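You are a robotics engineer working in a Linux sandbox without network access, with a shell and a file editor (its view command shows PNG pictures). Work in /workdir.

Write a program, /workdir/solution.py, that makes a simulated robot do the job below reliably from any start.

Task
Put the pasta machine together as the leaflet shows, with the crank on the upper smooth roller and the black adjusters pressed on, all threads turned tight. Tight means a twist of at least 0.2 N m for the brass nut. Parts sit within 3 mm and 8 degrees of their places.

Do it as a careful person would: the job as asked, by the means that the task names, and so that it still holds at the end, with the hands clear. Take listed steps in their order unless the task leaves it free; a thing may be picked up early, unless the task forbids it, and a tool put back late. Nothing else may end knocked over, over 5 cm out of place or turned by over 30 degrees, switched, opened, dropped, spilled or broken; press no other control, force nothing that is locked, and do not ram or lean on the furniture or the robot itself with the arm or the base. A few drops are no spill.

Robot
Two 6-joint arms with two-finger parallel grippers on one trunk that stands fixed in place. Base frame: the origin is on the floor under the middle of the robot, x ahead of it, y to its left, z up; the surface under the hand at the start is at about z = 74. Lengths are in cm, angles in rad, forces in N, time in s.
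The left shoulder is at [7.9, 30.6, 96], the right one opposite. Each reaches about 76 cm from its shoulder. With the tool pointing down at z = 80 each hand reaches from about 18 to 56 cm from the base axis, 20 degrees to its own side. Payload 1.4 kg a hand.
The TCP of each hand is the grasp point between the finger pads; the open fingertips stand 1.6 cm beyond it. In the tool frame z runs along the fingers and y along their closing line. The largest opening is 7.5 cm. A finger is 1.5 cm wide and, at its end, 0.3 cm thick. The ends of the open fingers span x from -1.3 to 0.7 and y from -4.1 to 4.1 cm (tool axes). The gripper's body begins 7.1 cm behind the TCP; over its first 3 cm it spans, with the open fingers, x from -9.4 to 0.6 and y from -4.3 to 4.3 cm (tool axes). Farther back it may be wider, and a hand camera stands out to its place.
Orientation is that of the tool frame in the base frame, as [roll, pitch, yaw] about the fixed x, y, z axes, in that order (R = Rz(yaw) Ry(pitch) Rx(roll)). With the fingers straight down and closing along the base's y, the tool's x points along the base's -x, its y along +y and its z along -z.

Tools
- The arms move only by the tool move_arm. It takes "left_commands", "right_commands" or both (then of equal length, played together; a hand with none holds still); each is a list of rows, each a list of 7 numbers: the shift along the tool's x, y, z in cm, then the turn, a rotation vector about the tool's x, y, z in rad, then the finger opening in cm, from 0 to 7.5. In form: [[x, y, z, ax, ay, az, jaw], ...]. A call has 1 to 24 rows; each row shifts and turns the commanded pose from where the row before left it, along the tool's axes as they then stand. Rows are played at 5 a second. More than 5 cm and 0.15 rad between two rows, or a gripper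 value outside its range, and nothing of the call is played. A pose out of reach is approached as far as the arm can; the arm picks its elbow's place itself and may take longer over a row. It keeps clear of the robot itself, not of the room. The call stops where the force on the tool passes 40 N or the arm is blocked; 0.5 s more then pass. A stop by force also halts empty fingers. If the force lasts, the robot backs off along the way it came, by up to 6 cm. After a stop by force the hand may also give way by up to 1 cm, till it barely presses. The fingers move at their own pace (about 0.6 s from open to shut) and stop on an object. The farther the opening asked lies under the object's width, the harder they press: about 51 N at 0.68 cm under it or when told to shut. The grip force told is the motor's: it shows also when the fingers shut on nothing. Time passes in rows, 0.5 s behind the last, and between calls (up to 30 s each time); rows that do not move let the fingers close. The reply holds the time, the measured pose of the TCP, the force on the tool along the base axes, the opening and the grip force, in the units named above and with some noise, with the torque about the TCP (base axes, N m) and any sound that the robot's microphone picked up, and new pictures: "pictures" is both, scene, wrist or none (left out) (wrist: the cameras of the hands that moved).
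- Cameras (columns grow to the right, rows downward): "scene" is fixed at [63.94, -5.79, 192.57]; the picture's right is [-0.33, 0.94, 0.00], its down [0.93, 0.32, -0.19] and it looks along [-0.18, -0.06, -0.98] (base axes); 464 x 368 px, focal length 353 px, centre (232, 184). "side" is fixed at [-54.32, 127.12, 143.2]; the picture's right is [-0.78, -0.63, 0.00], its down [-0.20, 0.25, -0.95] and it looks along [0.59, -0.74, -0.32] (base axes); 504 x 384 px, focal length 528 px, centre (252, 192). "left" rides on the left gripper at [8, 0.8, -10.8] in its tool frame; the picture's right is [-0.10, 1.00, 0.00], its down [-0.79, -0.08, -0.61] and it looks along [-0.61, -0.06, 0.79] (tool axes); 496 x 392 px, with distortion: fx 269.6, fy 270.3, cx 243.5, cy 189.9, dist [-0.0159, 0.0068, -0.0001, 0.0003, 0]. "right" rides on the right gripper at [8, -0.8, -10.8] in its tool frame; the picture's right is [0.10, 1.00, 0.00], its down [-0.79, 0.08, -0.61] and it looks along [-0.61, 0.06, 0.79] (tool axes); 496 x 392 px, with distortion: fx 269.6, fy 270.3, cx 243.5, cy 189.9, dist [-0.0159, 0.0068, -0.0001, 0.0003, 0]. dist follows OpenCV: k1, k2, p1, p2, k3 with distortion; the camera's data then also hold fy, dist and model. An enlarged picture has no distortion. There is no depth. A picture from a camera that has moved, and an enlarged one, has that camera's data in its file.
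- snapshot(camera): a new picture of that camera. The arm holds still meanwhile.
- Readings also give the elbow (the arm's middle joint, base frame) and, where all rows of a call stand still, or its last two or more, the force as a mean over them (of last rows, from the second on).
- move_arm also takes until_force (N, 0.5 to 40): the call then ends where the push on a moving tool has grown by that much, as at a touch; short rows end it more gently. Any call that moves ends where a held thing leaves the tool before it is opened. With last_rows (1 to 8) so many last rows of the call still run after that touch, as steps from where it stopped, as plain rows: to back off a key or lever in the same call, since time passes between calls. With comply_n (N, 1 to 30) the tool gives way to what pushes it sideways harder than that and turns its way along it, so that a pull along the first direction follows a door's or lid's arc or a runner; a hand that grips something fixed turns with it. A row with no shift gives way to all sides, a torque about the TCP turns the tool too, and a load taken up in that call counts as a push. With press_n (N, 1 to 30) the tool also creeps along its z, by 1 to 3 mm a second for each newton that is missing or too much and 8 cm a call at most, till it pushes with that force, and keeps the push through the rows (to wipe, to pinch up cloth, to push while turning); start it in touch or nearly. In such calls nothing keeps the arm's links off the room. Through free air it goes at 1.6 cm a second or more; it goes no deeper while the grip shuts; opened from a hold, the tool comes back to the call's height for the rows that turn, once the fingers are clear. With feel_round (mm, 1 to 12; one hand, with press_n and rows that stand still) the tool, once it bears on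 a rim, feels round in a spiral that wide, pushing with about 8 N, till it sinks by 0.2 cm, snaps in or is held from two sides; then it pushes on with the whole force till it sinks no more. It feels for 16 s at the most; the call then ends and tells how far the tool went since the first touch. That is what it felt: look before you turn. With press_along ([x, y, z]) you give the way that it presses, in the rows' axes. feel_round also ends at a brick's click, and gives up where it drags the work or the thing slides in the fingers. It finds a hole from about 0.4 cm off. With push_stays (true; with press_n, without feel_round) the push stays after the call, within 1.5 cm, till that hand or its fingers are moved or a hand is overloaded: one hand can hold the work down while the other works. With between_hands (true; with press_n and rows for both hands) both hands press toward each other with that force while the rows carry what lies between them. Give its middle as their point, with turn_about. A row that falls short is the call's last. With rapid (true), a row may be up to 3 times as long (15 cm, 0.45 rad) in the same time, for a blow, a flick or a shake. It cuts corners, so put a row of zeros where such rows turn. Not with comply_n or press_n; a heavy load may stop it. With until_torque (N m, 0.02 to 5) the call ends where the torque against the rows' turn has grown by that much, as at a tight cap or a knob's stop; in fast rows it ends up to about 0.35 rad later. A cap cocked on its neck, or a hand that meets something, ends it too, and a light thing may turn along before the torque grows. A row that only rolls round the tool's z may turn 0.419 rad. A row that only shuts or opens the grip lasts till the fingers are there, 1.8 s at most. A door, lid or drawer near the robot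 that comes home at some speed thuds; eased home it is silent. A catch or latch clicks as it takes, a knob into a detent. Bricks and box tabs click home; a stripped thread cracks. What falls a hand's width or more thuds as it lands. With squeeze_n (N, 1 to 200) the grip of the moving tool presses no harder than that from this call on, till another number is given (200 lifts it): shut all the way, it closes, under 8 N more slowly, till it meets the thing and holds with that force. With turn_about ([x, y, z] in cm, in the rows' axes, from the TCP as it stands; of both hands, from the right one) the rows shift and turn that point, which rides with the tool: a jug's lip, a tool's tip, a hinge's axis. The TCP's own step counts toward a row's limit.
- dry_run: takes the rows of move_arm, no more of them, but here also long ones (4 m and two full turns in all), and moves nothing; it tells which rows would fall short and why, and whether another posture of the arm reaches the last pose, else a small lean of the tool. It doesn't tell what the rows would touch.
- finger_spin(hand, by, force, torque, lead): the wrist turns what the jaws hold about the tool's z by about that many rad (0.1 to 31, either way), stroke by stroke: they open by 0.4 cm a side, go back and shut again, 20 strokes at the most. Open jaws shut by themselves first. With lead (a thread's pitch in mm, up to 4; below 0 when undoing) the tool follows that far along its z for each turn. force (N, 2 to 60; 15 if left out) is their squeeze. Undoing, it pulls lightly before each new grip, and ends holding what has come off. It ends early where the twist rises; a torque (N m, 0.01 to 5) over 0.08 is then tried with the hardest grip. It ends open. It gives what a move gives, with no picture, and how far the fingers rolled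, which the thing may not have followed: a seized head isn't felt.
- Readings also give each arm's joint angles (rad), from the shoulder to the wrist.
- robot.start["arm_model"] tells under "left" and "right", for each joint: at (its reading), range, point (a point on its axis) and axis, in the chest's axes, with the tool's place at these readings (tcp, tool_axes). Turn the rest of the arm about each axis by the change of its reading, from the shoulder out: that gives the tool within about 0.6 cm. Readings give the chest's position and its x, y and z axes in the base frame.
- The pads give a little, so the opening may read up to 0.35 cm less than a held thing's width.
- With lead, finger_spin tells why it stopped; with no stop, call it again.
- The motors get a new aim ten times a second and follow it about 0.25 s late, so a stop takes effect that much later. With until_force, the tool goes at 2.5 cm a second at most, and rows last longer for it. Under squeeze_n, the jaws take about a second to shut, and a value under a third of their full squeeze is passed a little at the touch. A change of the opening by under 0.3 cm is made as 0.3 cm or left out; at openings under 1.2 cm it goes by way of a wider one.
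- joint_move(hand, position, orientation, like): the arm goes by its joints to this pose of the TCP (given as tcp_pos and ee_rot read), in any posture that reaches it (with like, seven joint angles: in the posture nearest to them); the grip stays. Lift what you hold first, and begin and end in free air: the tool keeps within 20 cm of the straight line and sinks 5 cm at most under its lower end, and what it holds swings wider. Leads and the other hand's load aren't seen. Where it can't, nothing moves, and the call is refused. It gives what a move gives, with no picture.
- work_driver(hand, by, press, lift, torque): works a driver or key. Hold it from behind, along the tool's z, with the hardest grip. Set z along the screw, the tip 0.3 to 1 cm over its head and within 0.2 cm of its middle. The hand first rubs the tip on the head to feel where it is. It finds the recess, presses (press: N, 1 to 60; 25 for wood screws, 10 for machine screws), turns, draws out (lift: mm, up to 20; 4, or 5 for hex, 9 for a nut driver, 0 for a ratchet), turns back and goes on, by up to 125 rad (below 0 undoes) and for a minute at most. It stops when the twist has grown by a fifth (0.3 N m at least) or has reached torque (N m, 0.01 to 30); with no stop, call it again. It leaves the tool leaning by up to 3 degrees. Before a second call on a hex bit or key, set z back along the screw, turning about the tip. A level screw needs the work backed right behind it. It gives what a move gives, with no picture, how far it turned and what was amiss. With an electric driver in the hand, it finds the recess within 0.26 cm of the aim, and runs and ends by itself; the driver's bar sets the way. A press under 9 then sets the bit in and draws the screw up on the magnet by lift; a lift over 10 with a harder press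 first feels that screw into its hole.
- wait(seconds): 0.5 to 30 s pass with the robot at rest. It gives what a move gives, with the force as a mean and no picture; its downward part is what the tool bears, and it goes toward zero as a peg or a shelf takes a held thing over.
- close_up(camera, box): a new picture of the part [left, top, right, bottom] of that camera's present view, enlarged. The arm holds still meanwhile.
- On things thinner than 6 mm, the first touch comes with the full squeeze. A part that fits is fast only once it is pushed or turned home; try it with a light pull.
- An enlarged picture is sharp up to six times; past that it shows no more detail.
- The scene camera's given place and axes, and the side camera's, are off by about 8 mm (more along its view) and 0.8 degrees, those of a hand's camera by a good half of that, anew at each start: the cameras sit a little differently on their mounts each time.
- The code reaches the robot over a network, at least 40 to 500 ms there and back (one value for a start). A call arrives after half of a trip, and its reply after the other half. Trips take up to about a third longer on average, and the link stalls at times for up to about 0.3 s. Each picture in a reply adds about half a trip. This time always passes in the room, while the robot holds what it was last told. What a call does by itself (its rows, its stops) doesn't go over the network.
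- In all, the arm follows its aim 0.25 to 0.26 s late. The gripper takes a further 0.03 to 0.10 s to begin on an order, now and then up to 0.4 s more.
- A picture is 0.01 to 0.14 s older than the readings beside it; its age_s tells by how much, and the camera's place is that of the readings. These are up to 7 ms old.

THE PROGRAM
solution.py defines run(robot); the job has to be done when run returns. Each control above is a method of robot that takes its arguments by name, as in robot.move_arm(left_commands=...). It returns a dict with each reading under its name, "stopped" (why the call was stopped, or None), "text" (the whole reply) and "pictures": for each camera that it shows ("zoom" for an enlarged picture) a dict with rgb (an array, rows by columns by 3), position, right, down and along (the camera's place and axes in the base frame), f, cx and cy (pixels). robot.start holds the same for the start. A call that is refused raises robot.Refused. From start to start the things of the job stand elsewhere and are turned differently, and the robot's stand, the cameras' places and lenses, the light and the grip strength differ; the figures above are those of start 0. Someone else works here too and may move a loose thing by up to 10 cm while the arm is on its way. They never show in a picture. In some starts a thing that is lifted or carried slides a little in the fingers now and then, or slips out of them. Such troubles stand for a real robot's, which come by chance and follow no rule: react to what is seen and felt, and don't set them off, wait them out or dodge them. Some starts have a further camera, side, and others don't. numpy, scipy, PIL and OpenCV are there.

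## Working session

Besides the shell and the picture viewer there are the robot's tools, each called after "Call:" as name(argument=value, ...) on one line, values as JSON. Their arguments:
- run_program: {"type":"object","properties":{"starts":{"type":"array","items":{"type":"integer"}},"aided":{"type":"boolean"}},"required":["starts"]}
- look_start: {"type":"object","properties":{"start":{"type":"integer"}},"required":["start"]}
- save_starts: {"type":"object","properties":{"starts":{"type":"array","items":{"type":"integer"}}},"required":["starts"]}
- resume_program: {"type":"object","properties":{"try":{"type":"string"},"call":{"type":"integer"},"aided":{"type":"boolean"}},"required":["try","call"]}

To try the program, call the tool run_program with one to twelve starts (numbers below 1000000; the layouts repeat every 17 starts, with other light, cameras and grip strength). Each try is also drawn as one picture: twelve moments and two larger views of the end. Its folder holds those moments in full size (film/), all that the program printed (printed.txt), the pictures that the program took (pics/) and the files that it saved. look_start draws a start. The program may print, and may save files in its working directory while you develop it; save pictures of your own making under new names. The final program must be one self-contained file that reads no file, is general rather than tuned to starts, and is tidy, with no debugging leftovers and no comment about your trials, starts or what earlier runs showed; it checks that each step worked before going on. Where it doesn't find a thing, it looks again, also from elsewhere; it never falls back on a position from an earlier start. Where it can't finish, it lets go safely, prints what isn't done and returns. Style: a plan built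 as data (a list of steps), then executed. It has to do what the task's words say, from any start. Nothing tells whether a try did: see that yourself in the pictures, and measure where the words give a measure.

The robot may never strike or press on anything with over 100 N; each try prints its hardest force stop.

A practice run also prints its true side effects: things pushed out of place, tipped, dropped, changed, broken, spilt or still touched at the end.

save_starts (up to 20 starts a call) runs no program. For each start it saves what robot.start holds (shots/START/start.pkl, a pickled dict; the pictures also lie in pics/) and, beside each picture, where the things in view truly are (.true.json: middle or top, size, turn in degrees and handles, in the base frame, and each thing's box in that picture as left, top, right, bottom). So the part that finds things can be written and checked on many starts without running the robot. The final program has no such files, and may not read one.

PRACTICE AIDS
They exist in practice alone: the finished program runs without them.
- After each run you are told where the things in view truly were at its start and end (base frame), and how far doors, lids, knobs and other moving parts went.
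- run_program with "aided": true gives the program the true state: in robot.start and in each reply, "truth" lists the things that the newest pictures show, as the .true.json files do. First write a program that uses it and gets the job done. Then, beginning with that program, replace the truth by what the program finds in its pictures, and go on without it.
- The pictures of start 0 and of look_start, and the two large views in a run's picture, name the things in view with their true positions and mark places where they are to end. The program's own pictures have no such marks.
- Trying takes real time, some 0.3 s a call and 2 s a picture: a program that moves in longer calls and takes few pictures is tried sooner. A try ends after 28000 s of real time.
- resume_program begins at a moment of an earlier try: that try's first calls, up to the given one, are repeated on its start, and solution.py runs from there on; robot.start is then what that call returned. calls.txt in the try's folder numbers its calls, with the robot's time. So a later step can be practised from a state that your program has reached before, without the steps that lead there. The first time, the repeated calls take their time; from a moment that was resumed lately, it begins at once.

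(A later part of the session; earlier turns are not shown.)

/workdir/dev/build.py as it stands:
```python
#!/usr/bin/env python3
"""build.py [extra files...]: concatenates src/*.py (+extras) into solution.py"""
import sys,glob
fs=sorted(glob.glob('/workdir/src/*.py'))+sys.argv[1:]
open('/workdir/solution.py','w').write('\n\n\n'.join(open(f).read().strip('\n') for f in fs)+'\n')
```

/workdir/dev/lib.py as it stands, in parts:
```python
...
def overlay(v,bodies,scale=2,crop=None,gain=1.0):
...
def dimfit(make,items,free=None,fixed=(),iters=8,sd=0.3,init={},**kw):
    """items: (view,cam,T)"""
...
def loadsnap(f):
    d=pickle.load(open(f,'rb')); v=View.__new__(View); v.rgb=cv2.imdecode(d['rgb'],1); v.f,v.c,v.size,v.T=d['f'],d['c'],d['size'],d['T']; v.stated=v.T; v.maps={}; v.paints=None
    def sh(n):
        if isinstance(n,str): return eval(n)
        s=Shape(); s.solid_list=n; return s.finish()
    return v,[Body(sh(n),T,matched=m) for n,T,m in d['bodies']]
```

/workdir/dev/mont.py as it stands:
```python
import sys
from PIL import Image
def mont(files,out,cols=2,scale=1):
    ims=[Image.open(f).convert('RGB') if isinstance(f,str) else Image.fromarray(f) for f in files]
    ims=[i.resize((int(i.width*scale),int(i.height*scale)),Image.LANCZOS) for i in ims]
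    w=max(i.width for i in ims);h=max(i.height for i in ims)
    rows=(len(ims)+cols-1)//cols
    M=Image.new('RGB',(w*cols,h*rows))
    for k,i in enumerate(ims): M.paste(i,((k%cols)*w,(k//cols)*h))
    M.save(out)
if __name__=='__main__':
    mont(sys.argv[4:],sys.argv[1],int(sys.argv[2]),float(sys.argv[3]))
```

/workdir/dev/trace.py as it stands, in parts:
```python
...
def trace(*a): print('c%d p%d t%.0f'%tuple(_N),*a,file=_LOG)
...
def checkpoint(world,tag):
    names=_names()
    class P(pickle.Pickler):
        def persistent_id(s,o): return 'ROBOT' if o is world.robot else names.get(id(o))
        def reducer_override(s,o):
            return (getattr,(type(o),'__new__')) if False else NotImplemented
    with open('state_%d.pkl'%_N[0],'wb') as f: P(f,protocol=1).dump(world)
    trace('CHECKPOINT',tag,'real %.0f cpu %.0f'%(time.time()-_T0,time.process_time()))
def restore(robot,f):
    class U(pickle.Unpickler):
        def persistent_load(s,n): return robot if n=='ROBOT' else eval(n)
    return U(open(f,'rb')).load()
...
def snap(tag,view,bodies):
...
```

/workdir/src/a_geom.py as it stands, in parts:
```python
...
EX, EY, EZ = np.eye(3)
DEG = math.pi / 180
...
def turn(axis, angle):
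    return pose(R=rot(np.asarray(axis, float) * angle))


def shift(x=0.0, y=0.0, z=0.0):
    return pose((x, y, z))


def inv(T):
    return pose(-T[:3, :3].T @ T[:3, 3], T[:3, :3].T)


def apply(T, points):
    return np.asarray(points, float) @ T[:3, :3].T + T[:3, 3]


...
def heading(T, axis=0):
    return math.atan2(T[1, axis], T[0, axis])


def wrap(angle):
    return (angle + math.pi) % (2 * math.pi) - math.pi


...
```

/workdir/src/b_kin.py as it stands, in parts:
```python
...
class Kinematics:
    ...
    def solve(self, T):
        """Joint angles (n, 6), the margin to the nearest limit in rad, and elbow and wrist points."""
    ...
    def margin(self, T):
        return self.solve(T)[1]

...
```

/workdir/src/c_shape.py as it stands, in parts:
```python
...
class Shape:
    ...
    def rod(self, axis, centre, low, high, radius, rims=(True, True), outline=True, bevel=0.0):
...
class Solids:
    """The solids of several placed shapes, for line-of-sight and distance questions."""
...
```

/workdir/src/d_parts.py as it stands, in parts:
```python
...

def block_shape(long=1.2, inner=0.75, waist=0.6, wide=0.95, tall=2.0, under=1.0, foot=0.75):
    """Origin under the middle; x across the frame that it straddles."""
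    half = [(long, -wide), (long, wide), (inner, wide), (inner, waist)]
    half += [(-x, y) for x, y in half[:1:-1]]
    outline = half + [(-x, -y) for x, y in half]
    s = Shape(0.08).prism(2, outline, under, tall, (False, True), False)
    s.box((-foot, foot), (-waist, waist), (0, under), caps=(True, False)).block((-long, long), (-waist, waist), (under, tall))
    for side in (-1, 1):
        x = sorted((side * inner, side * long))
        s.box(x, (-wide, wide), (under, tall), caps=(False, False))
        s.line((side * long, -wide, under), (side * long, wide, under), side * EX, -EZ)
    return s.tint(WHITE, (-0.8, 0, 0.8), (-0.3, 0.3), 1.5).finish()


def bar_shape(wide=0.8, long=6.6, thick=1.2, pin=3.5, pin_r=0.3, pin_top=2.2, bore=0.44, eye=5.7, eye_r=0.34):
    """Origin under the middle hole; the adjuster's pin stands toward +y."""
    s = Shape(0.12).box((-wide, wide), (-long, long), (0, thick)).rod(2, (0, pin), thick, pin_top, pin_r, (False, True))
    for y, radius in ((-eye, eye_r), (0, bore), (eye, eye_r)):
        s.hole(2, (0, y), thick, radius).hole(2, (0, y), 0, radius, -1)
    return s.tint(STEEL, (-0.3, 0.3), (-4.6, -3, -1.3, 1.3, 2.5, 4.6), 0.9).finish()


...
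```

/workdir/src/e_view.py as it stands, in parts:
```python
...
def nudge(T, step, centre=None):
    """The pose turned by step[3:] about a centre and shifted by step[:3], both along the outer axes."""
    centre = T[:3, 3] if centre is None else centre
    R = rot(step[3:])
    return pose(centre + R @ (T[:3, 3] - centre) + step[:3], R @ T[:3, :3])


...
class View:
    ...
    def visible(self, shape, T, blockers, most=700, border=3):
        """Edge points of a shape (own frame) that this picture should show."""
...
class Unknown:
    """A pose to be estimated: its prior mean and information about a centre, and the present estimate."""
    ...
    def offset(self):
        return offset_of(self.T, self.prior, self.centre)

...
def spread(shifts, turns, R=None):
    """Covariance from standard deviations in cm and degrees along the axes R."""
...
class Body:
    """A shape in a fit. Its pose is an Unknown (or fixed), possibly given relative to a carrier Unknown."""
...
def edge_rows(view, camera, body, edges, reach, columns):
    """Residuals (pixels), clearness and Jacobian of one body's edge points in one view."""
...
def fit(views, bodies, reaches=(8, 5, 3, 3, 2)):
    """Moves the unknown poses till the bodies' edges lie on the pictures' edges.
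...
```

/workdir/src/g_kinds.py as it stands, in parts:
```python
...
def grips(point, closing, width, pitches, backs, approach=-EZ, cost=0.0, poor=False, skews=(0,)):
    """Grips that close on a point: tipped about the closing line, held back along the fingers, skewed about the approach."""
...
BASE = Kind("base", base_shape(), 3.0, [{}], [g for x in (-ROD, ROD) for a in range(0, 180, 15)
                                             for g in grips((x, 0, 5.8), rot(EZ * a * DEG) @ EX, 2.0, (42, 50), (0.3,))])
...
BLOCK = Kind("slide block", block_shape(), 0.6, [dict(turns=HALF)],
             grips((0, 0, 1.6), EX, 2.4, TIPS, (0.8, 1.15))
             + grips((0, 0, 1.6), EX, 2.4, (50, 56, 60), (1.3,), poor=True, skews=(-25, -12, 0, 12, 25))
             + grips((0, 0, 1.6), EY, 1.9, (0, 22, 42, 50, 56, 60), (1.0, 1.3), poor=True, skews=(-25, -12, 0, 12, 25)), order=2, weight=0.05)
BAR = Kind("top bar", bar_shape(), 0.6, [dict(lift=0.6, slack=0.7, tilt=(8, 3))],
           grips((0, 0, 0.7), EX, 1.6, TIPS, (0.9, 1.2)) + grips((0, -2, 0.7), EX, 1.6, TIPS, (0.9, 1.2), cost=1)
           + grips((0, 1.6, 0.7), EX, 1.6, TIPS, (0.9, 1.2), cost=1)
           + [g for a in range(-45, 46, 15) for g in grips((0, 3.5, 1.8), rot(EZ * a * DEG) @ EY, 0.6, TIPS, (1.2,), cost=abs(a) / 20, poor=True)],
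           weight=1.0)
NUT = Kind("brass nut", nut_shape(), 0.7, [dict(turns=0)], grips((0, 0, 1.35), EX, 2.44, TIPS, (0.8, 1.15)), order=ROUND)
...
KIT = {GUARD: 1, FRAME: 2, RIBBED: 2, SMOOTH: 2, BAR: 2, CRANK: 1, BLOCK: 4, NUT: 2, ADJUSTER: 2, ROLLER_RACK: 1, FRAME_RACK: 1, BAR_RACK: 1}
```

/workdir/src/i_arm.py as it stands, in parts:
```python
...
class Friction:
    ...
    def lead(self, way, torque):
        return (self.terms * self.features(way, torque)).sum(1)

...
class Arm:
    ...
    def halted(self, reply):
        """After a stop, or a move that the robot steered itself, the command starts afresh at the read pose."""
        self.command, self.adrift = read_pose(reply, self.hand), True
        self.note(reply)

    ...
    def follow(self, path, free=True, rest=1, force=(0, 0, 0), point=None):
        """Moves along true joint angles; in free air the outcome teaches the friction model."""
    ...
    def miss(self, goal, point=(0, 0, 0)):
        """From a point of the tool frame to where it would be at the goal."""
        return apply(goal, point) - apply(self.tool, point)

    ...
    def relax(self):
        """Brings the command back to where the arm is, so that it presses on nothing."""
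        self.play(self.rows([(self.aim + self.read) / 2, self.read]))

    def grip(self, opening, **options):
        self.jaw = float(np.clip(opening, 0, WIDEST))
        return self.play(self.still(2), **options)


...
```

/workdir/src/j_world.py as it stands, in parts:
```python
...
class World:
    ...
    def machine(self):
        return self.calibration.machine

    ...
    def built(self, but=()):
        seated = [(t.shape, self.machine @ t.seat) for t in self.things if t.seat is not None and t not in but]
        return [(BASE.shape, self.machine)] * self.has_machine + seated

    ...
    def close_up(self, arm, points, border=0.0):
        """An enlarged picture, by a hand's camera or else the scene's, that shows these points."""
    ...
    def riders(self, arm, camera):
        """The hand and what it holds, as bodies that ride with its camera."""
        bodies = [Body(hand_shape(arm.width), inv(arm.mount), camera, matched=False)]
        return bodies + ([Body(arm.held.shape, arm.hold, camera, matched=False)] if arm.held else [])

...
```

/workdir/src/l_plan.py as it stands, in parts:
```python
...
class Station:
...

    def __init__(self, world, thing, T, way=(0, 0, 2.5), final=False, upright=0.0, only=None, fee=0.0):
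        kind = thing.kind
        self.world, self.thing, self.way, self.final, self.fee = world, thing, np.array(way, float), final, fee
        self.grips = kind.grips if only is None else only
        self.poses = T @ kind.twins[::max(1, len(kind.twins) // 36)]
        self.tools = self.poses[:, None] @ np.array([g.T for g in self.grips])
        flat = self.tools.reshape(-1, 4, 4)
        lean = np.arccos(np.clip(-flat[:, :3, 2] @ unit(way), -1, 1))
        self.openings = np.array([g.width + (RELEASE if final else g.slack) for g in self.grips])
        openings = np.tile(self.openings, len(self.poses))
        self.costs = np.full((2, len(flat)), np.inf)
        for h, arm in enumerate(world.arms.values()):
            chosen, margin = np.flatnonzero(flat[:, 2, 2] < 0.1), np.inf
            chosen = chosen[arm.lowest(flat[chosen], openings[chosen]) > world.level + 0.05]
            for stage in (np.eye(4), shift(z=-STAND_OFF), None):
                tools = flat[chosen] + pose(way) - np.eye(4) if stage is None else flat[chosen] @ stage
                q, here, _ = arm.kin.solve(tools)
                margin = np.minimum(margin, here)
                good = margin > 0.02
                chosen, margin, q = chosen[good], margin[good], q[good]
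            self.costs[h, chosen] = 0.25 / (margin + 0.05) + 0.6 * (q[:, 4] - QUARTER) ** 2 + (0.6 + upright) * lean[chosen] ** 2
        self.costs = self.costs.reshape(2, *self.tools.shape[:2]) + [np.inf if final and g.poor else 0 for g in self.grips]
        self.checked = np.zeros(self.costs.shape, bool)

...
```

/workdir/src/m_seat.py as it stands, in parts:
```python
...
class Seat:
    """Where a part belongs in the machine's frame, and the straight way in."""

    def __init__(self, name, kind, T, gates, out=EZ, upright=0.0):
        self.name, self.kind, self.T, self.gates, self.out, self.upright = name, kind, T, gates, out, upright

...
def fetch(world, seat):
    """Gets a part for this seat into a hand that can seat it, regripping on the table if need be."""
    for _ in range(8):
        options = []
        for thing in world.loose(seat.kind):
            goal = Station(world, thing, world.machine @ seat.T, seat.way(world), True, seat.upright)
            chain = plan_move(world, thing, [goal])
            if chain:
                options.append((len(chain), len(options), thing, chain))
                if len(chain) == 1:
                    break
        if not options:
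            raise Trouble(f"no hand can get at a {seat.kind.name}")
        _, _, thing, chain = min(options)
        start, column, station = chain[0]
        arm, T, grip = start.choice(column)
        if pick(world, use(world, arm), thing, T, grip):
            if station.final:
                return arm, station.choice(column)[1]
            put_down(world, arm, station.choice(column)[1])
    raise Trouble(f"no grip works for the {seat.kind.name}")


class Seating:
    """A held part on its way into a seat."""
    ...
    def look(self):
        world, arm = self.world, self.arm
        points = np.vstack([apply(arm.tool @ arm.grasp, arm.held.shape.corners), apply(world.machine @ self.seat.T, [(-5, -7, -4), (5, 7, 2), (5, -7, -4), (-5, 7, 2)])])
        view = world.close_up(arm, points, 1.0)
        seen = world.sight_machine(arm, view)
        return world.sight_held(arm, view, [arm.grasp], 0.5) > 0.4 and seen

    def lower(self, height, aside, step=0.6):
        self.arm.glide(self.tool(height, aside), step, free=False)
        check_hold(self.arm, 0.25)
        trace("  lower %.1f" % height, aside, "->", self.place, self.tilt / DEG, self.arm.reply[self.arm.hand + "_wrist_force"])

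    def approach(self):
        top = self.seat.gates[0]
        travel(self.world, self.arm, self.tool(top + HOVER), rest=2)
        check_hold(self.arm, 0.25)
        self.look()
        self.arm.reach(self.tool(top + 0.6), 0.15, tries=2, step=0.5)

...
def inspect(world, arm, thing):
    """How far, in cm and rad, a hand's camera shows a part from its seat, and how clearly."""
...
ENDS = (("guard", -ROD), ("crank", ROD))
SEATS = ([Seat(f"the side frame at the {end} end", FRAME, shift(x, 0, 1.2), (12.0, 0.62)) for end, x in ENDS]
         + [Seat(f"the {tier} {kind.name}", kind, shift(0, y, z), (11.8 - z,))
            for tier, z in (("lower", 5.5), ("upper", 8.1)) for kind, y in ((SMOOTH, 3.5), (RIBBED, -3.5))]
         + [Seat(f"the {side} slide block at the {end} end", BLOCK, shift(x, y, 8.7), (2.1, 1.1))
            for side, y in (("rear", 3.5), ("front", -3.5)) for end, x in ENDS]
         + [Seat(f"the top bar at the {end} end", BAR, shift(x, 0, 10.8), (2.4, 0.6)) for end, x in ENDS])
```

```bash
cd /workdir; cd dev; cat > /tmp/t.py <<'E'
from lib import *
fs=sorted(glob.glob('/workdir/runs/021_start20/ov/*machine.pkl')+glob.glob('/workdir/runs/021_start20/ov/*inspect.pkl'))
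items=[];parts={}
for f in fs:
    v,B=loadsnap(f); M=inv(B[0].T); v.T=M@v.T; cam=Unknown(v.T,spread(.5,1)); bs=[]
    for b in B:
        T=M@b.T; name=[k.name for k in [BASE,*KIT] if k.shape is b.shape]
        seat=[s for s in SEATS if s.kind.shape is b.shape and np.linalg.norm(s.T[:3,3]-T[:3,3])<.6]
        if b.shape is BASE.shape: bs.append(Body(b.shape,T))
        elif seat:
            s=seat[0]
            if s.name not in parts: parts[s.name]=Unknown(s.T,spread(.3,1.))
            bs.append(Body(b.shape,parts[s.name]))
        else: bs.append(Body(b.shape,inv(v.T)@T,cam,matched=False))
    items.append((v,cam,bs,f))
cols=[c for _,c,_,_ in items]+list(parts.values())
for reach in (8,6,5,4,3,3,3):
    n=6*len(cols); H=np.zeros((n,n)); g=np.zeros(n)
    for k,u in enumerate(cols): s=slice(6*k,6*k+6); H[s,s]+=u.info; g[s]-=u.info@u.offset
    for v,cam,bs,f in items:
        bl=Solids((b.shape,b.T) for b in bs)
        for b in bs:
            if not b.matched: continue
            e=v.visible(b.shape,b.T,bl)
            if not len(e): continue
            r,c,J=edge_rows(v,cam,b,e,reach,cols); w=c/(1+(r/(reach*.45))**2)**2/4; H+=J.T@(J*w[:,None]); g+=J.T@(w*r)
    st=np.linalg.solve(H,g); cov=np.linalg.inv(H)
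    for k,u in enumerate(cols): u.T=nudge(u.T,st[6*k:6*k+6],u.pivot)
    for v,cam,bs,f in items: v.T=cam.T
for k,(n,u) in enumerate(parts.items()):
    i=6*(len(items)+k); print('%-42s'%n,u.offset[:3].round(2),(u.offset[3:]/DEG).round(1),np.sqrt(np.diag(cov)[i:i+3]).round(2))
for v,cam,bs,f in items: print(f[-16:],cam.offset[:3].round(2),(cam.offset[3:]/DEG).round(2),v.T[:3,2].round(2))
mont([overlay(v,bs,1) for v,cam,bs,f in [items[i] for i in (4,8,10,12,14,15)]],'/tmp/m.png',3,1)
E
python3 - < /tmp/t.py
```

```text
the side frame at the guard end            [-0.01 -0.12 -0.14] [-0.5 -0.1 -0.1] [0.02 0.03 0.02]
the side frame at the crank end            [ 0.02 -0.02 -0.18] [-0.6  0.1 -0.3] [0.02 0.03 0.02]
the lower ribbed roller                    [-0.12 -0.02 -0.1 ] [-0.  -0.3 -0.1] [0.01 0.01 0.02]
the lower smooth roller                    [ 0.    0.04 -0.13] [-0.  -0.3 -0.2] [0.01 0.02 0.03]
the upper smooth roller                    [-0.04 -0.01 -0.09] [0.  0.2 0.3] [0.01 0.01 0.02]
the upper ribbed roller                    [-0.13  0.02  0.01] [0.  0.1 0.1] [0.01 0.02 0.02]
the rear slide block at the guard end      [-0.05 -0.03 -0.14] [ 1.3  0.1 -0. ] [0.02 0.04 0.03]
the rear slide block at the crank end      [ 0.06 -0.06 -0.09] [ 1.7 -0.2 -0.2] [0.02 0.08 0.05]
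the front slide block at the guard end     [-0.03 -0.05 -0.03] [ 1.5  0.2 -0.6] [0.02 0.06 0.05]
the front slide block at the crank end     [-0.03 -0.01 -0.06] [ 0.8  0.3 -0.1] [0.02 0.05 0.04]
the top bar at the guard end               [-0.06  0.01 -0.16] [-0.2 -0.1  0. ] [0.02 0.05 0.04]
the top bar at the crank end               [ 0.01  0.15 -0.32] [ 0.1 -0.3 -0.1] [0.03 0.05 0.08]
0013_machine.pkl [0.01 0.07 0.1 ] [-0.26  0.67  0.16] [ 0.93 -0.06 -0.35]
0022_inspect.pkl [-0.   -0.04 -0.14] [-0.4   0.17  0.4 ] [ 0.94 -0.06 -0.34]
0031_machine.pkl [ 0.15  0.07 -0.12] [-0.18  0.34  0.19] [ 0.61  0.08 -0.79]
0040_inspect.pkl [-0.02 -0.05 -0.11] [ 0.09 -0.02  0.15] [ 0.6   0.09 -0.79]
0049_machine.pkl [ 0.02 -0.01 -0.1 ] [0.13 0.19 0.01] [ 0.05  0.76 -0.65]
0057_inspect.pkl [ 0.09  0.05 -0.2 ] [0.08 0.35 0.09] [ 0.04  0.74 -0.67]
0067_machine.pkl [ 0.01  0.14 -0.12] [-0.61 -0.02 -0.15] [ 0.06  0.94 -0.35]
0076_inspect.pkl [-0.01  0.1  -0.08] [-0.23 -0.   -0.09] [ 0.06  0.94 -0.34]
0087_machine.pkl [-0.13  0.16 -0.09] [-0.26 -0.3  -0.32] [-0.06  0.86 -0.5 ]
0130_inspect.pkl [-0.06  0.08 -0.04] [-0.22  0.03 -0.06] [-0.05  0.87 -0.5 ]
0141_machine.pkl [ 0.06  0.12 -0.14] [-0.15  0.19  0.11] [ 0.06  0.86 -0.51]
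0152_inspect.pkl [ 0.01  0.12 -0.08] [-0.22  0.11 -0.14] [ 0.04  0.85 -0.52]
0163_machine.pkl [-0.04 -0.01 -0.08] [-0.06 -0.01  0.  ] [-0.07  0.94 -0.33]
0172_inspect.pkl [-0.05 -0.05 -0.06] [-0.   -0.04  0.  ] [-0.06  0.95 -0.31]
0182_machine.pkl [ 0.11  0.1  -0.11] [-0.25  0.46 -0.19] [-0.06  0.75 -0.66]
0203_inspect.pkl [ 0.01  0.1  -0.1 ] [-0.19  0.06 -0.05] [-0.06  0.74 -0.67]
```

View /tmp/m.png

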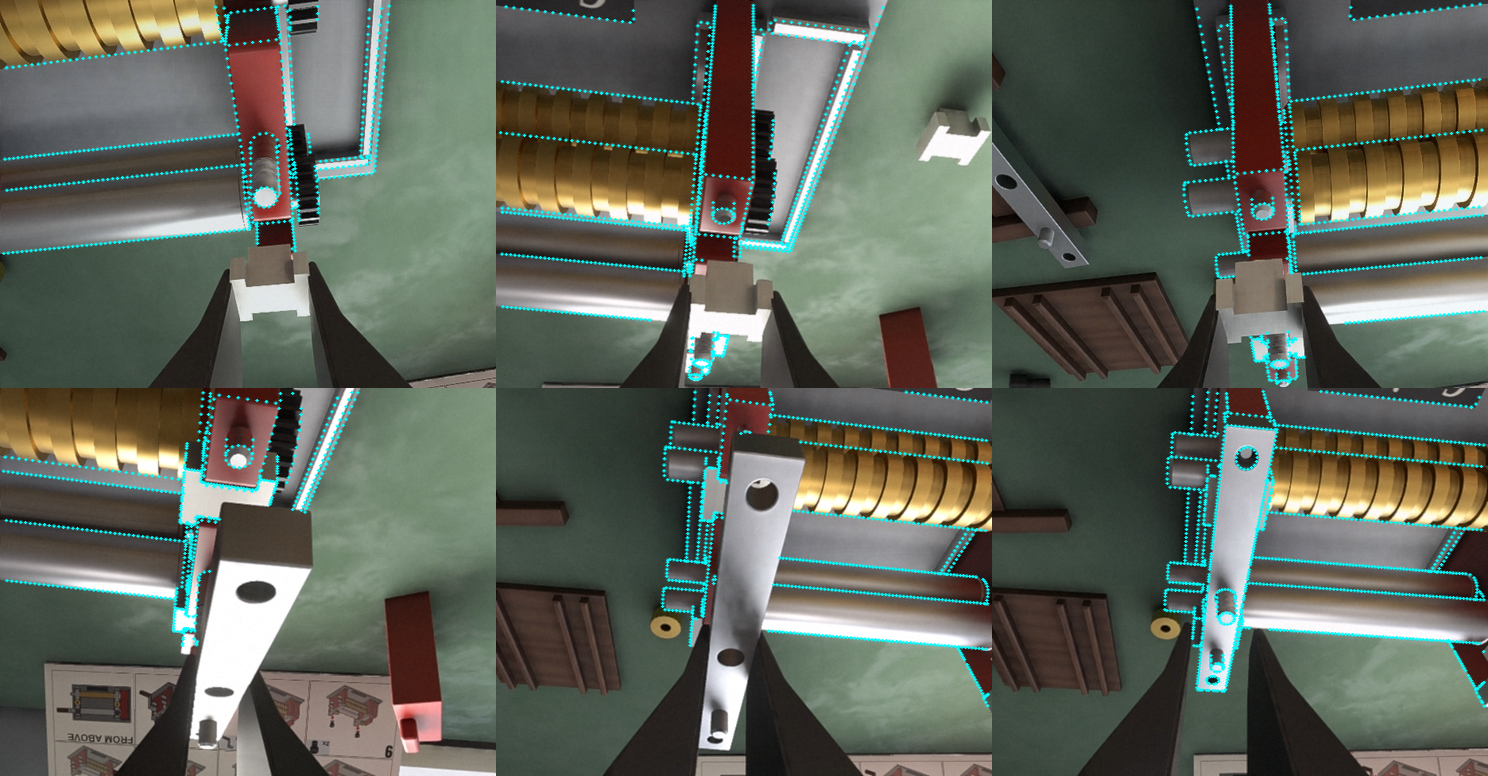

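```bash
cd /workdir/dev; cat > /tmp/t.py <<'E'
from lib import *
def gather(kind,pat='/workdir/runs/021_start20/ov/*.pkl'):
    it=[]
    for f in sorted(glob.glob(pat)):
        if 'machine' in f or 'inspect' in f: continue
        v,B=loadsnap(f)
        if B[0].shape is kind.shape: it.append((v,Unknown(v.T,spread(1,4)),B[0].T))
    return it
it=gather(BAR); S=dimfit(bar_shape,it,fixed=('long',),iters=10,sd=.1)
ims=[overlay(v,[Body(S,T)],1.5) for v,c,T in it[:3]]
it=gather(BLOCK); S=dimfit(block_shape,it,fixed=('long',),iters=10,sd=.1)
ims+=[overlay(v,[Body(S,T)],1.5) for v,c,T in (it[0],it[1],it[4])]
mont(ims,'/tmp/m.png',3,.7)
E
python3 - < /tmp/t.py
```

```text
bar_shape wide=0.79(0), thick=1.15(2), pin=3.57(6), pin_r=0.34(1), pin_top=2.14(3), bore=0.43(1), eye=5.71(1), eye_r=0.35(1)
block_shape inner=0.73(0), waist=0.60(1), wide=0.94(1), tall=1.90(1), under=1.00(10), foot=0.71(0)
```

View /tmp/m.png

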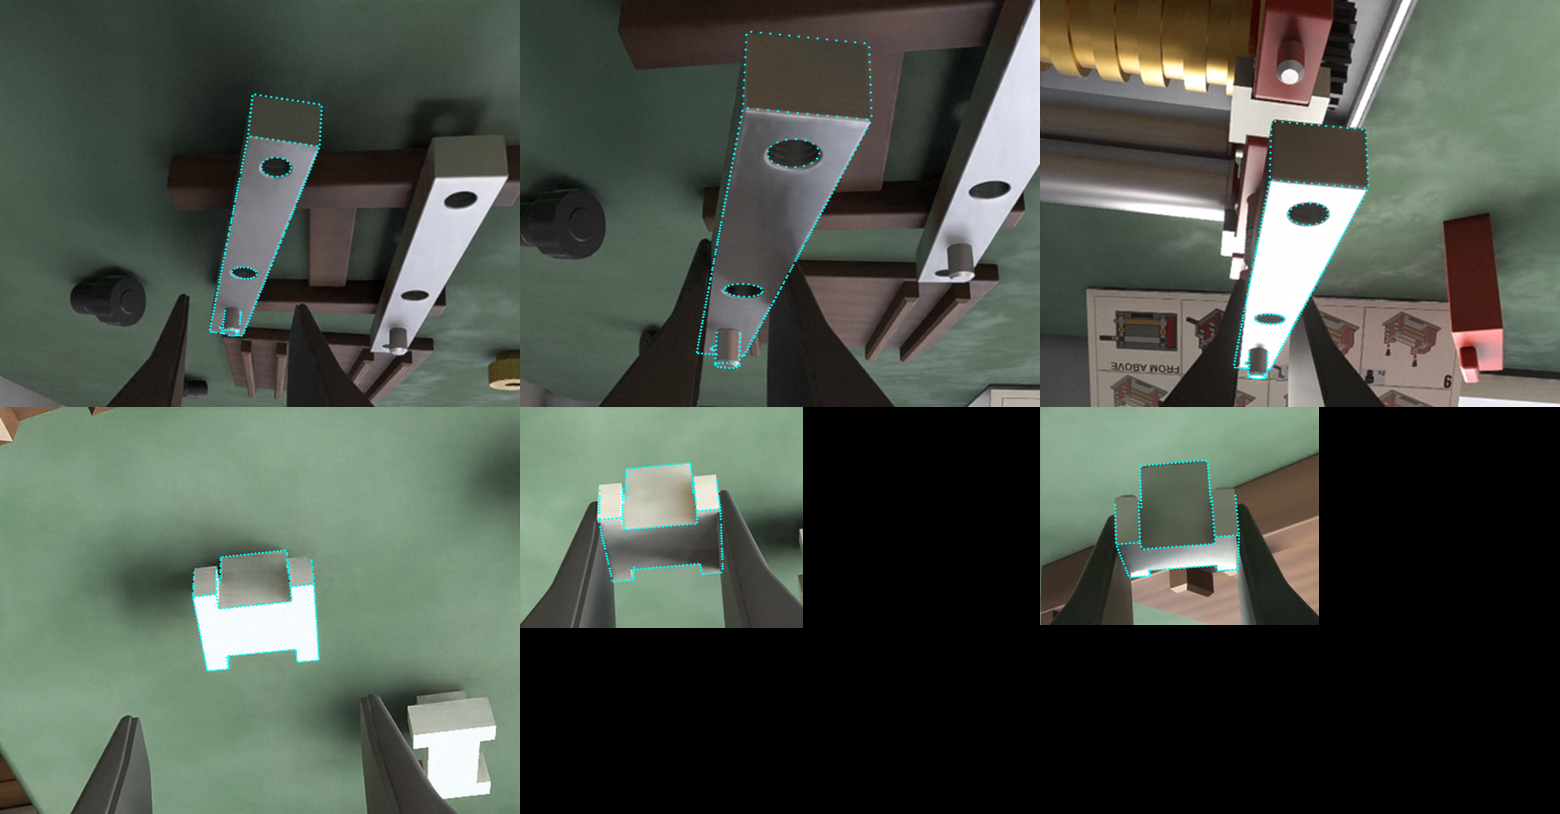

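```bash
cd /workdir; python3 - <<'E'
p='src/d_parts.py'; s=open(p).read()
s=s.replace("long=1.2, inner=0.75, waist=0.6, wide=0.95, tall=2.0, under=1.0, foot=0.75","long=1.2, inner=0.73, waist=0.6, wide=0.94, tall=1.91, under=1.0, foot=0.71")
s=s.replace("def bar_shape(wide=0.8, long=6.6, thick=1.2, pin=3.5, pin_r=0.3, pin_top=2.2, bore=0.44, eye=5.7, eye_r=0.34):","def bar_shape(wide=0.785, long=6.58, low=0.02, thick=1.18, pin=3.5, pin_r=0.33, pin_top=2.17, bore=0.43, eye=5.7, eye_r=0.35):")
s=s.replace("(-long, long), (0, thick)).rod(2, (0, pin)","(-long, long), (low, thick)).rod(2, (0, pin)")
open(p,'w').write(s)
p='src/l_plan.py'; s=open(p).read()
s=s.replace("final=False, upright=0.0, only=None, fee=0.0):","final=False, most_lean=math.pi, only=None, fee=0.0):")
s=s.replace("np.flatnonzero(flat[:, 2, 2] < 0.1), np.inf","np.flatnonzero((flat[:, 2, 2] < 0.1) & (lean < most_lean)), np.inf")
s=s.replace("(0.6 + upright) * lean[chosen] ** 2","0.6 * lean[chosen] ** 2")
open(p,'w').write(s)
p='src/m_seat.py'; s=open(p).read()
s=s.replace("out=EZ, upright=0.0):","out=EZ, most_lean=math.pi):").replace("self.out, self.upright = name, kind, T, gates, out, upright","self.out, self.most_lean = name, kind, T, gates, out, most_lean").replace("seat.upright","seat.most_lean")
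s=s.replace('''BAR, shift(x, 0, 10.8), (2.4, 0.6)) for end, x in ENDS])''','''BAR, shift(x, 0, 10.8), (2.4, 0.6)) for end, x in ENDS]
         + [Seat(f"the brass nut at the {end} end", NUT, shift(x, 0, 12.0), (1.2,), most_lean=2 * DEG) for end, x in ENDS])''')
open(p,'w').write(s)
E
cat > /tmp/x.py <<'E'
def main(robot):
    world=restore(robot,'/workdir/runs/021_start20/state_203.pkl')
    seat=SEATS[12]
    arm,T=fetch(world,seat); s=Seating(world,arm,seat,T); s.approach(); checkpoint(world,'hover')
    s.lower(-0.3,np.zeros(3),.45); s.look(); trace(s.place,arm.read)
    checkpoint(world,'on')
    for k in range(4):
        r=robot.finger_spin(hand=arm.hand,by=3.0,lead=1.25,torque=0.35)
        trace(r['text'].replace('\n',' | ')[:900]); arm.halted(r); trace(s.place,s.tilt/DEG,arm.read)
        v=world.close_up(arm,apply(world.machine@seat.T,[(0,0,1)]),3.5); snap('nut',v,[Body(NUT.shape,world.machine@seat.T)])
E
python3 dev/build.py dev/trace.py /tmp/x.py
```

```text
(no output)
```

Call:
resume_program(try="021_start20", call=410)

```text
start 20: the program ran to its end; ended at 854 s after 39 calls; force stops 0; side effects: none; picture: runs/022_start20/film.png
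truly, at the start (base frame, cm): machine base middle [57.3, 5.9, 80.6], turned -92.0 degrees; smooth roller middle [44.0, 38.6, 76.6], turned -85.0 degrees; ribbed roller middle [50.5, 39.1, 76.6], turned -85.0 degrees; smooth roller middle [63.4, 46.7, 75.5], turned 43.0 degrees; ribbed roller middle [37.5, 38.0, 76.6], turned -85.0 degrees; slide block middle [40.6, 24.5, 75.0], turned -6.0 degrees; slide block middle [45.8, 10.5, 75.0], turned -22.0 degrees; side frame middle [60.2, -20.1, 79.9], turned -93.0 degrees; top bar middle [43.3, -20.8, 76.3], turned -88.0 degrees; slide block middle [44.4, -9.0, 75.0], turned 2.0 degrees; slide block middle [44.4, 19.4, 75.0], turned -94.0 degrees; side frame middle [59.9, -27.0, 79.9], turned -93.0 degrees; top bar middle [41.9, -26.8, 76.3], turned -103.0 degrees; gear guard middle [66.6, 26.5, 79.4], turned 119.0 degrees; crank handle middle [40.8, 1.5, 75.0], turned -90.0 degrees; brass nut middle [56.2, -12.5, 74.9], turned -134.0 degrees
truly, at the end (base frame, cm): machine base middle [45.2, 1.8, 80.6], turned -94.0 degrees; smooth roller middle [48.6, -0.9, 79.5], turned -94.0 degrees; ribbed roller middle [41.7, -0.2, 82.1], turned -94.0 degrees; smooth roller middle [48.7, -0.8, 82.1], turned -94.0 degrees; ribbed roller middle [41.6, -0.2, 79.5], turned -94.0 degrees; slide block middle [49.2, 8.0, 83.6], turned 86.0 degrees; slide block middle [48.1, -8.6, 83.6], turned 86.0 degrees; side frame middle [45.7, 8.3, 80.3], turned -94.0 degrees; top bar middle [44.6, -8.3, 85.8], turned -94.0 degrees; slide block middle [42.2, 8.5, 83.6], turned -94.0 degrees; slide block middle [41.2, -8.1, 83.6], turned -94.0 degrees; side frame middle [44.6, -8.3, 80.3], turned -94.0 degrees; top bar middle [45.7, 8.3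, 85.8], turned -94.0 degrees; gear guard middle [66.6, 26.5, 79.4], turned 119.0 degrees; crank handle middle [42.3, -45.5, 75.0], turned 150.0 degrees; brass nut middle [56.2, -12.5, 74.9], turned -134.0 degrees
```

```bash
cd /workdir; cut -c1-1000 runs/022_start20/log.txt; python3 dev/mont.py /tmp/m.png 4 0.8 runs/022_start20/ov/*.jpg
```

```text
c2 p1 t708 thing brass nut score 0.80 [ 0.16 -0.27 -0.17] turn 0.1 [ 38.97 -38.56  74.91]
c2 p1 t708 pick right brass nut off 0.36 0.1 room 0.47 margin 0.71
c8 p2 t716 held brass nut support 0.79 seen 154 [-0.04  0.02 -0.02] [-0.35 -0.06  0.17] width 2.38
c11 p3 t724 held brass nut support 0.79 seen 154 [-0.01  0.    0.01] [-0.04  0.28  0.02] width 2.38
c13 p3 t728 put brass nut [0.12 0.38 0.23]
c20 p4 t743 thing brass nut score 0.91 [-0.09 -0.33 -0.09] turn 0.8 [41.02 24.03 75.01]
c20 p4 t743 pick left brass nut off 0.35 0.8 room 0.45 margin 0.92
c26 p5 t751 held brass nut support 0.90 seen 160 [-0.05 -0.05 -0.08] [ 0.12  1.93 -0.  ] width 2.38
c28 p6 t754 sight left support 0.76 seen 133 strain 0.7 [-0.01 -0.04  0.02] [-0.07 -0.03 -0.03]
c28 p6 t754 held brass nut support 0.87 seen 114 [-0.   -0.    0.01] [-0.    0.18  0.  ] width 2.38
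c29 p6 t756 CHECKPOINT hover real 474 cpu 9
c30 p6 t758   lower -0.3 [0. 0. 0.] -> [0.02 0.05 0.65] [-0.02 -0.11  0.1 ] [1.7, 0.5, 8.3]
c31 p7 t758 sight left support 0.65 seen 146 strain 0.1 [ 0.01 -0.    0.01] [ 0.   -0.03 -0.  ]
c31 p7 t758 held brass nut support 0.85 seen 109 [-0.01 -0.01  0.  ] [-0.02  0.46  0.  ] width 2.38
c31 p7 t758 [0.03 0.07 0.66] [0.43 0.68 1.27 1.15 1.6  1.73]
c31 p7 t758 CHECKPOINT on real 479 cpu 10
c32 p7 t766 time: 765.7 | left_tcp_pos: [45.27, 7.67, 88.03] | left_ee_rot: [3.108, -0.007, 1.449] | left_wrist_force: [-0.6, 0.5, 0.0] | left_mean force: [-0.02, -0.1, 2.08] | left_moment: [0.0, 0.03, 0.02] | left_grip_width: 3.8 | left_finger_force: 0.0 | left_joint angles: [0.611, 0.819, 0.0, 1.072, 1.225, 1.592, -1.082] | left_elbow: [23.4, 17.79, 114.0] | right_tcp_pos: [23.71, -33.77, 100.07] | right_ee_rot: [3.14, 0.108, 2.885] | right_wrist_force: [1.5, 0.9, 0.1] | right_mean force: [0.93, -0.14, 0.39] | right_moment: [0.02, -0.06, 0.02] | right_grip_width: 3.38 | right_finger_force: 0.0 | right_joint angles: [-0.218, -0.274, 0.0, 1.965, 1.342, 1.573, 0.038] | right_elbow: [1.0, -28.9, 121.4] | chest position: [-0.01, -0.01, 96.0] | chest axes: [[1.0, 0.0, 0.0], [0.0, 1.0, 0.0], [0.0, 0.0, 1.0]] | fingers rolled: 3.002 | strokes: 2
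c32 p7 t766 [-0.36 -0.44 -0.32] [  -7.08   -0.26 -170.92] [ 0.61  0.82  1.07  1.22  1.59 -1.08]
c34 p8 t790 time: 789.6 | left_tcp_pos: [45.35, 7.7, 88.44] | left_ee_rot: [3.105, 0.002, 1.7] | left_wrist_force: [2.1, -1.1, 0.8] | left_mean force: [1.98, -1.21, 0.82] | left_moment: [0.03, 0.0, 0.04] | left_grip_width: 3.8 | left_finger_force: 0.0 | left_joint angles: [0.597, 0.864, 0.0, 0.974, 1.274, 1.593, -0.845] | left_elbow: [24.3, 17.58, 113.2] | right_tcp_pos: [23.58, -33.79, 100.04] | right_ee_rot: [3.14, 0.104, 2.882] | right_wrist_force: [0.1, -0.4, 0.2] | right_mean force: [0.73, -0.13, 0.07] | right_moment: [0.01, -0.03, 0.01] | right_grip_width: 3.38 | right_finger_force: 0.1 | right_joint angles: [-0.22, -0.278, 0.0, 1.969, 1.344, 1.574, 0.04] | right_elbow: [0.92, -28.9, 121.38] | chest position: [-0.01, -0.01, 96.0] | chest axes: [[1.0, 0.0, 0.0], [0.0, 1.0, 0.0], [0.0, 0.0, 1.0]] | fingers rolled: 3.002 | strokes: 3
c34 p8 t790 [-0.31 -0.36  0.12] [  -6.47   -0.08 -156.54] [ 0.6   0.86  0.97  1.27  1.59 -0.85]
c36 p9 t813 time: 812.7 | left_tcp_pos: [45.31, 8.05, 87.95] | left_ee_rot: [3.096, 0.0, 1.917] | left_wrist_force: [2.9, -1.2, -1.1] | left_mean force: [2.11, -1.82, 0.5] | left_moment: [0.01, -0.02, 0.01] | left_grip_width: 3.85 | left_finger_force: 0.0 | left_joint angles: [0.581, 0.894, 0.0, 0.941, 1.279, 1.607, -0.644] | left_elbow: [24.89, 17.58, 112.49] | right_tcp_pos: [23.51, -33.82, 100.03] | right_ee_rot: [-3.141, 0.104, 2.88] | right_wrist_force: [0.6, -0.6, 0.1] | right_mean force: [0.48, 0.04, 0.19] | right_moment: [-0.02, 0.0, 0.04] | right_grip_width: 3.38 | right_finger_force: 0.1 | right_joint angles: [-0.22, -0.278, 0.0, 1.97, 1.346, 1.576, 0.042] | right_elbow: [0.89, -28.79, 121.4] | chest position: [-0.01, -0.01, 96.0] | chest axes: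 [[1.0, 0.0, 0.0], [0.0, 1.0, 0.0], [0.0, 0.0, 1.0]] | fingers rolled: 3.002 | strokes: 3
c36 p9 t813 [-0.62 -0.4  -0.36] [  -6.93    0.39 -144.1 ] [ 0.58  0.89  0.94  1.28  1.61 -0.64]
c38 p10 t854 time: 854.4 | left_tcp_pos: [45.39, 7.71, 87.27] | left_ee_rot: [3.135, 0.023, 2.608] | left_wrist_force: [1.9, -1.6, 0.4] | left_mean force: [1.54, -0.54, 0.44] | left_moment: [0.01, -0.01, 0.03] | left_grip_width: 3.85 | left_finger_force: 0.0 | left_joint angles: [0.52, 0.977, 0.0, 0.81, 1.332, 1.578, -0.014] | left_elbow: [26.73, 18.1, 110.8] | right_tcp_pos: [23.39, -33.83, 100.05] | right_ee_rot: [-3.14, 0.103, 2.876] | right_wrist_force: [0.0, 0.2, -0.5] | right_mean force: [0.28, -0.13, -0.16] | right_moment: [-0.01, -0.03, 0.0] | right_grip_width: 3.38 | right_finger_force: 0.1 | right_joint angles: [-0.222, -0.281, 0.0, 1.972, 1.347, 1.578, 0.044] | right_elbow: [0.8, -28.82, 121.4] | chest position: [-0.01, -0.01, 96.0] | chest axes: [[1.0, 0.0, 0.0], [0.0, 1.0, 0.0], [0.0, 0.0, 1.0]] | fingers rolled: 2.321 | strokes: 5 | stopped: the twist at the wrist rose to the torque ask
c38 p10 t854 [-0.01 -0.32 -1.01] [  -4.73   -1.65 -104.56] [ 0.52  0.98  0.81  1.33  1.58 -0.01]
c39 p11 t854 END real 716 cpu 10
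```

View /tmp/m.png

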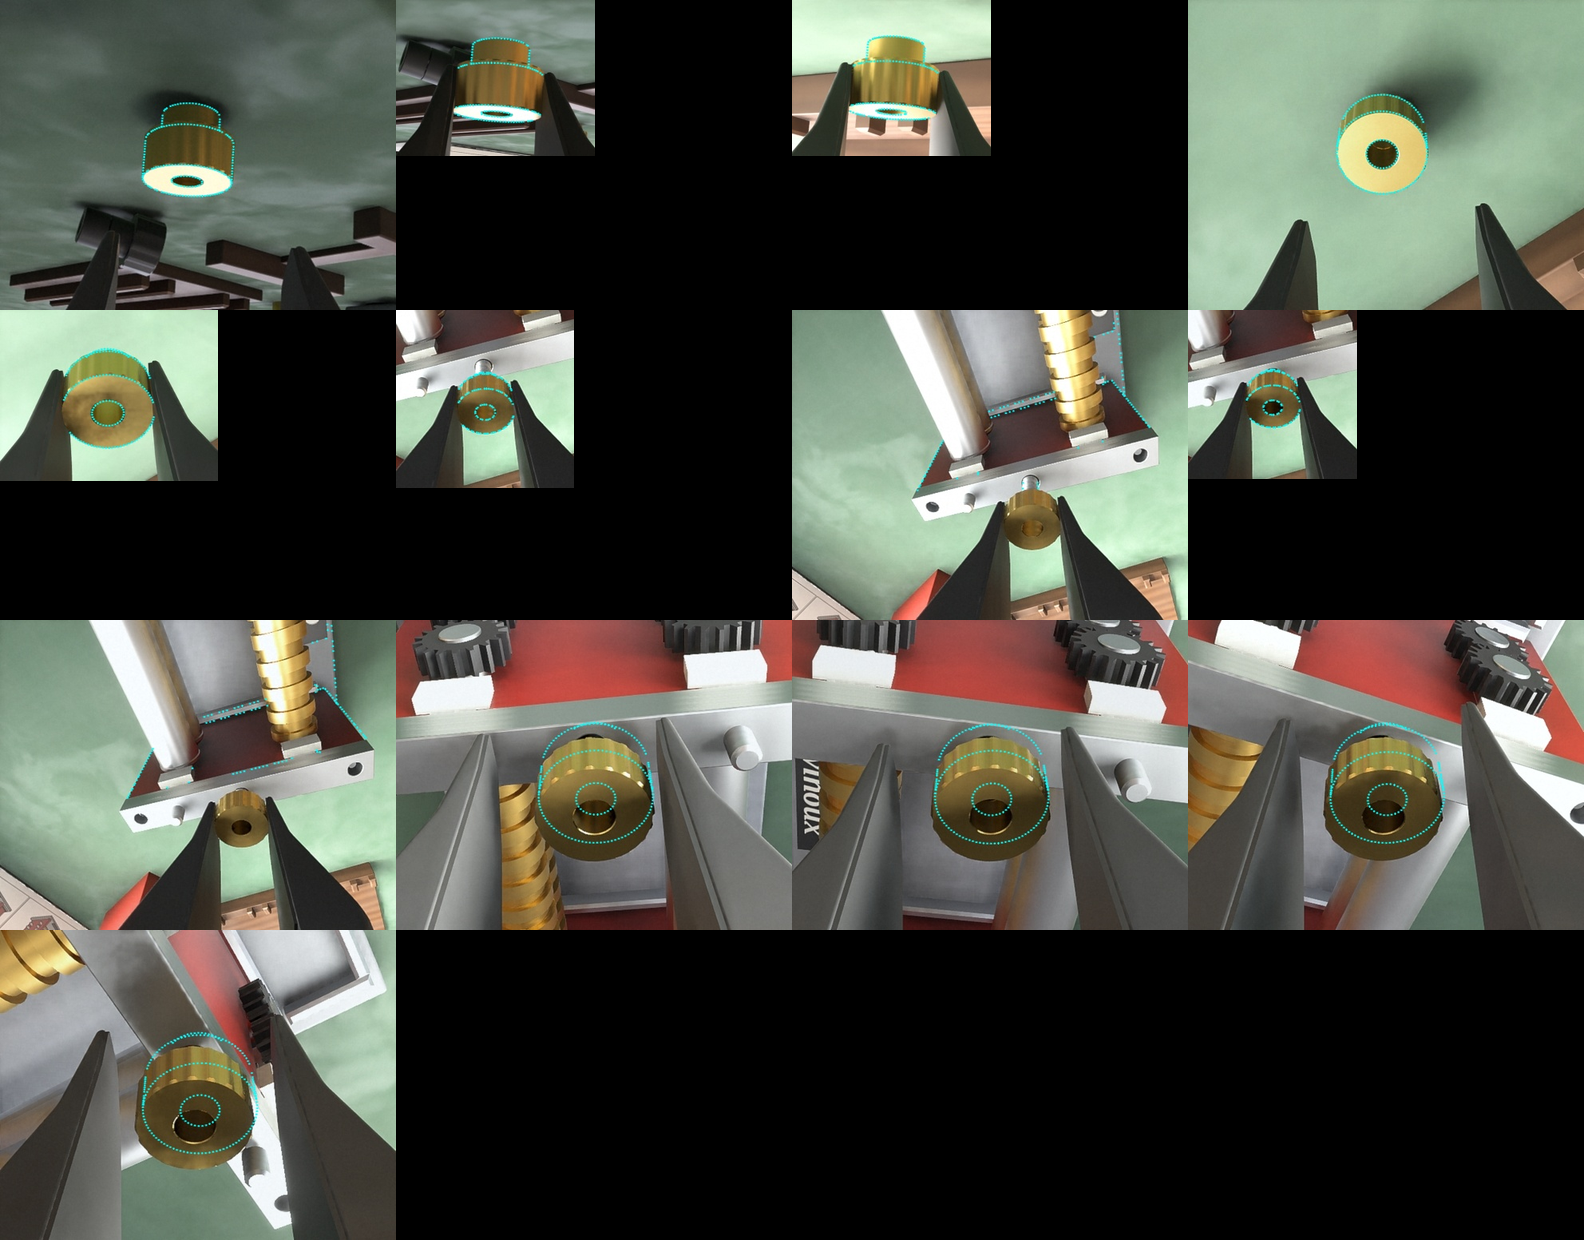

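```bash
cd /workdir/dev; cat > /tmp/t.py <<'E'
from lib import *
w=restore(None,'/workdir/runs/022_start20/state_31.pkl'); M=w.machine; ims=[]
print(w.arms['left'].kin.limits.T, w.calibration.x[w.calibration.at['left','offset']])
for f in sorted(glob.glob('/workdir/runs/022_start20/ov/*_nut.pkl'))[2:]:
    v,B=loadsnap(f); cam=Unknown(v.T,spread(.15,.4)); bs=[Body(s,T) for s,T in w.built()]
    T=B[0].T@shift(z=.55); nut=Body(NUT.shape,Unknown(T,spread((.03,.03,.3),1)))
    fit([(v,cam)],bs+[nut],(16,12,8,6,4,3,2)); print(f[-14:],nut.support,apply(inv(M),nut.T[:3,3]),np.sqrt(np.diag(nut.where.cov))[:3],cam.offset[:3]); ims.append(overlay(v,bs+[nut],1))
mont(ims,'/tmp/m.png',4,.8)
E
python3 - < /tmp/t.py; grep -n -i "stopped" ../runs/022_start20/calls.txt | tail -3; tail -4 ../runs/022_start20/calls.txt | cut -c1-300; ls ../runs/022_start20
```

```text
[[-2.583 -1.536  0.035 -1.536  0.035 -2.059]
 [ 3.019  2.059  3.054  1.536  3.107  2.059]] [-0.018 -0.012  0.008  0.04   0.005  0.038]
v/0033_nut.pkl 0.8674917494364737 [-8.3    0.008 12.656] [0.024 0.028 0.054] [-0.011 -0.05   0.062]
v/0035_nut.pkl 0.8683227473004655 [-8.301  0.002 12.625] [0.024 0.028 0.054] [ 0.004 -0.073  0.019]
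v/0037_nut.pkl 0.8742607922600696 [-8.302 -0.004 12.573] [0.025 0.028 0.054] [ 0.066 -0.035 -0.034]
v/0039_nut.pkl 0.8676544440431319 [-8.303 -0.002 12.519] [0.028 0.024 0.068] [ 0.062  0.057 -0.004]
446 812.7 s finger_spin
447 812.7 s close_up
448 854.4 s finger_spin
449 854.4 s close_up
calls.txt
film
film.png
log.txt
ov
pics
printed.txt
rec.pkl
solution.py
state_29.pkl
state_31.pkl
```

```bash
cd /workdir; cat > /tmp/x.py <<'E'
def main(robot):
    world=restore(robot,'/workdir/runs/022_start20/state_31.pkl')
    seat=SEATS[12]; arm=world.arms['left']; thing=arm.held
    G=NUT.grips[[abs(g.T[2,2]+1)<1e-6 for g in NUT.grips].index(True)].T
    arm.relax(); arm.held=None; arm.load=0; arm.grip(3.7)
    tool=lambda a,h: world.machine@seat.T@shift(z=h)@turn(EZ,-a)@G
    A=np.arange(0,4*math.pi,.05); h=.66
    m=arm.kin.margin(np.array([tool(a,h) for a in A])); n=66
    k=np.argmax([m[i:i+n+1].min() for i in range(len(A)//2)]); a0=A[k]; a1=A[k+n]; trace('range',a0,a1,m[k:k+n+1].min())
    now=-heading(inv(world.machine@seat.T)@arm.tool@inv(G)); now=(a0+a1)/2+wrap(now-(a0+a1)/2)
    def path(a,b,ha,hb):
        c=max(2,math.ceil(abs(b-a)/.144)); return list(arm.kin.solve(np.array([tool(a+(b-a)*s,ha+(hb-ha)*s) for s in np.arange(1,c+1)/c]))[0])
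    for k in range(17):
        arm.follow(path(now,a0,h,h)); e0=world.machine[:3,:3].T@arm.miss(tool(a0,h))
        if k%2==0 or k>9:
            v=world.close_up(arm,apply(world.machine@seat.T,[(0,0,1)]),4.5); cam=Unknown(v.T,spread(.15,.4)); bs=[Body(s,T) for s,T in world.built()]+world.riders(arm,cam)
            nut=Body(NUT.shape,Unknown(world.machine@seat.T@shift(z=h),spread((.03,.03,.3),1))); fit([(v,cam)],bs+[nut],(16,12,8,6,4,3,2)); snap('nut',v,bs+[nut])
            trace('  seen',nut.support,apply(inv(world.machine),nut.T[:3,3])*10)
        jaw={13:1.95,14:1.8,15:0,16:0}.get(k,2.1)
        arm.grip(jaw); h1=max(0,h-.125*3.3/6.283)
        ok=arm.follow(path(a0,a1,h,h1),free=False,force=(0,0,-1.5)); h=h1; now=a1
        r=arm.reply; trace(k,ok,'e0',e0,'e1',world.machine[:3,:3].T@arm.miss(tool(a1,h)),'lag',(arm.aim-arm.read)*1e3,'exp %.0f'%(1e3*arm.friction.lead(-np.ones(6),np.zeros(6))[5]),r['left_moment'],r['left_wrist_force'],r['left_finger_force'],r['left_grip_width'],[l for l in r['text'].split('\n') if 'ound' in l or 'stop' in l])
        arm.grip(3.7)
        if k==8: checkpoint(world,'8')
E
python3 dev/build.py dev/trace.py /tmp/x.py
```

```text
(no output)
```

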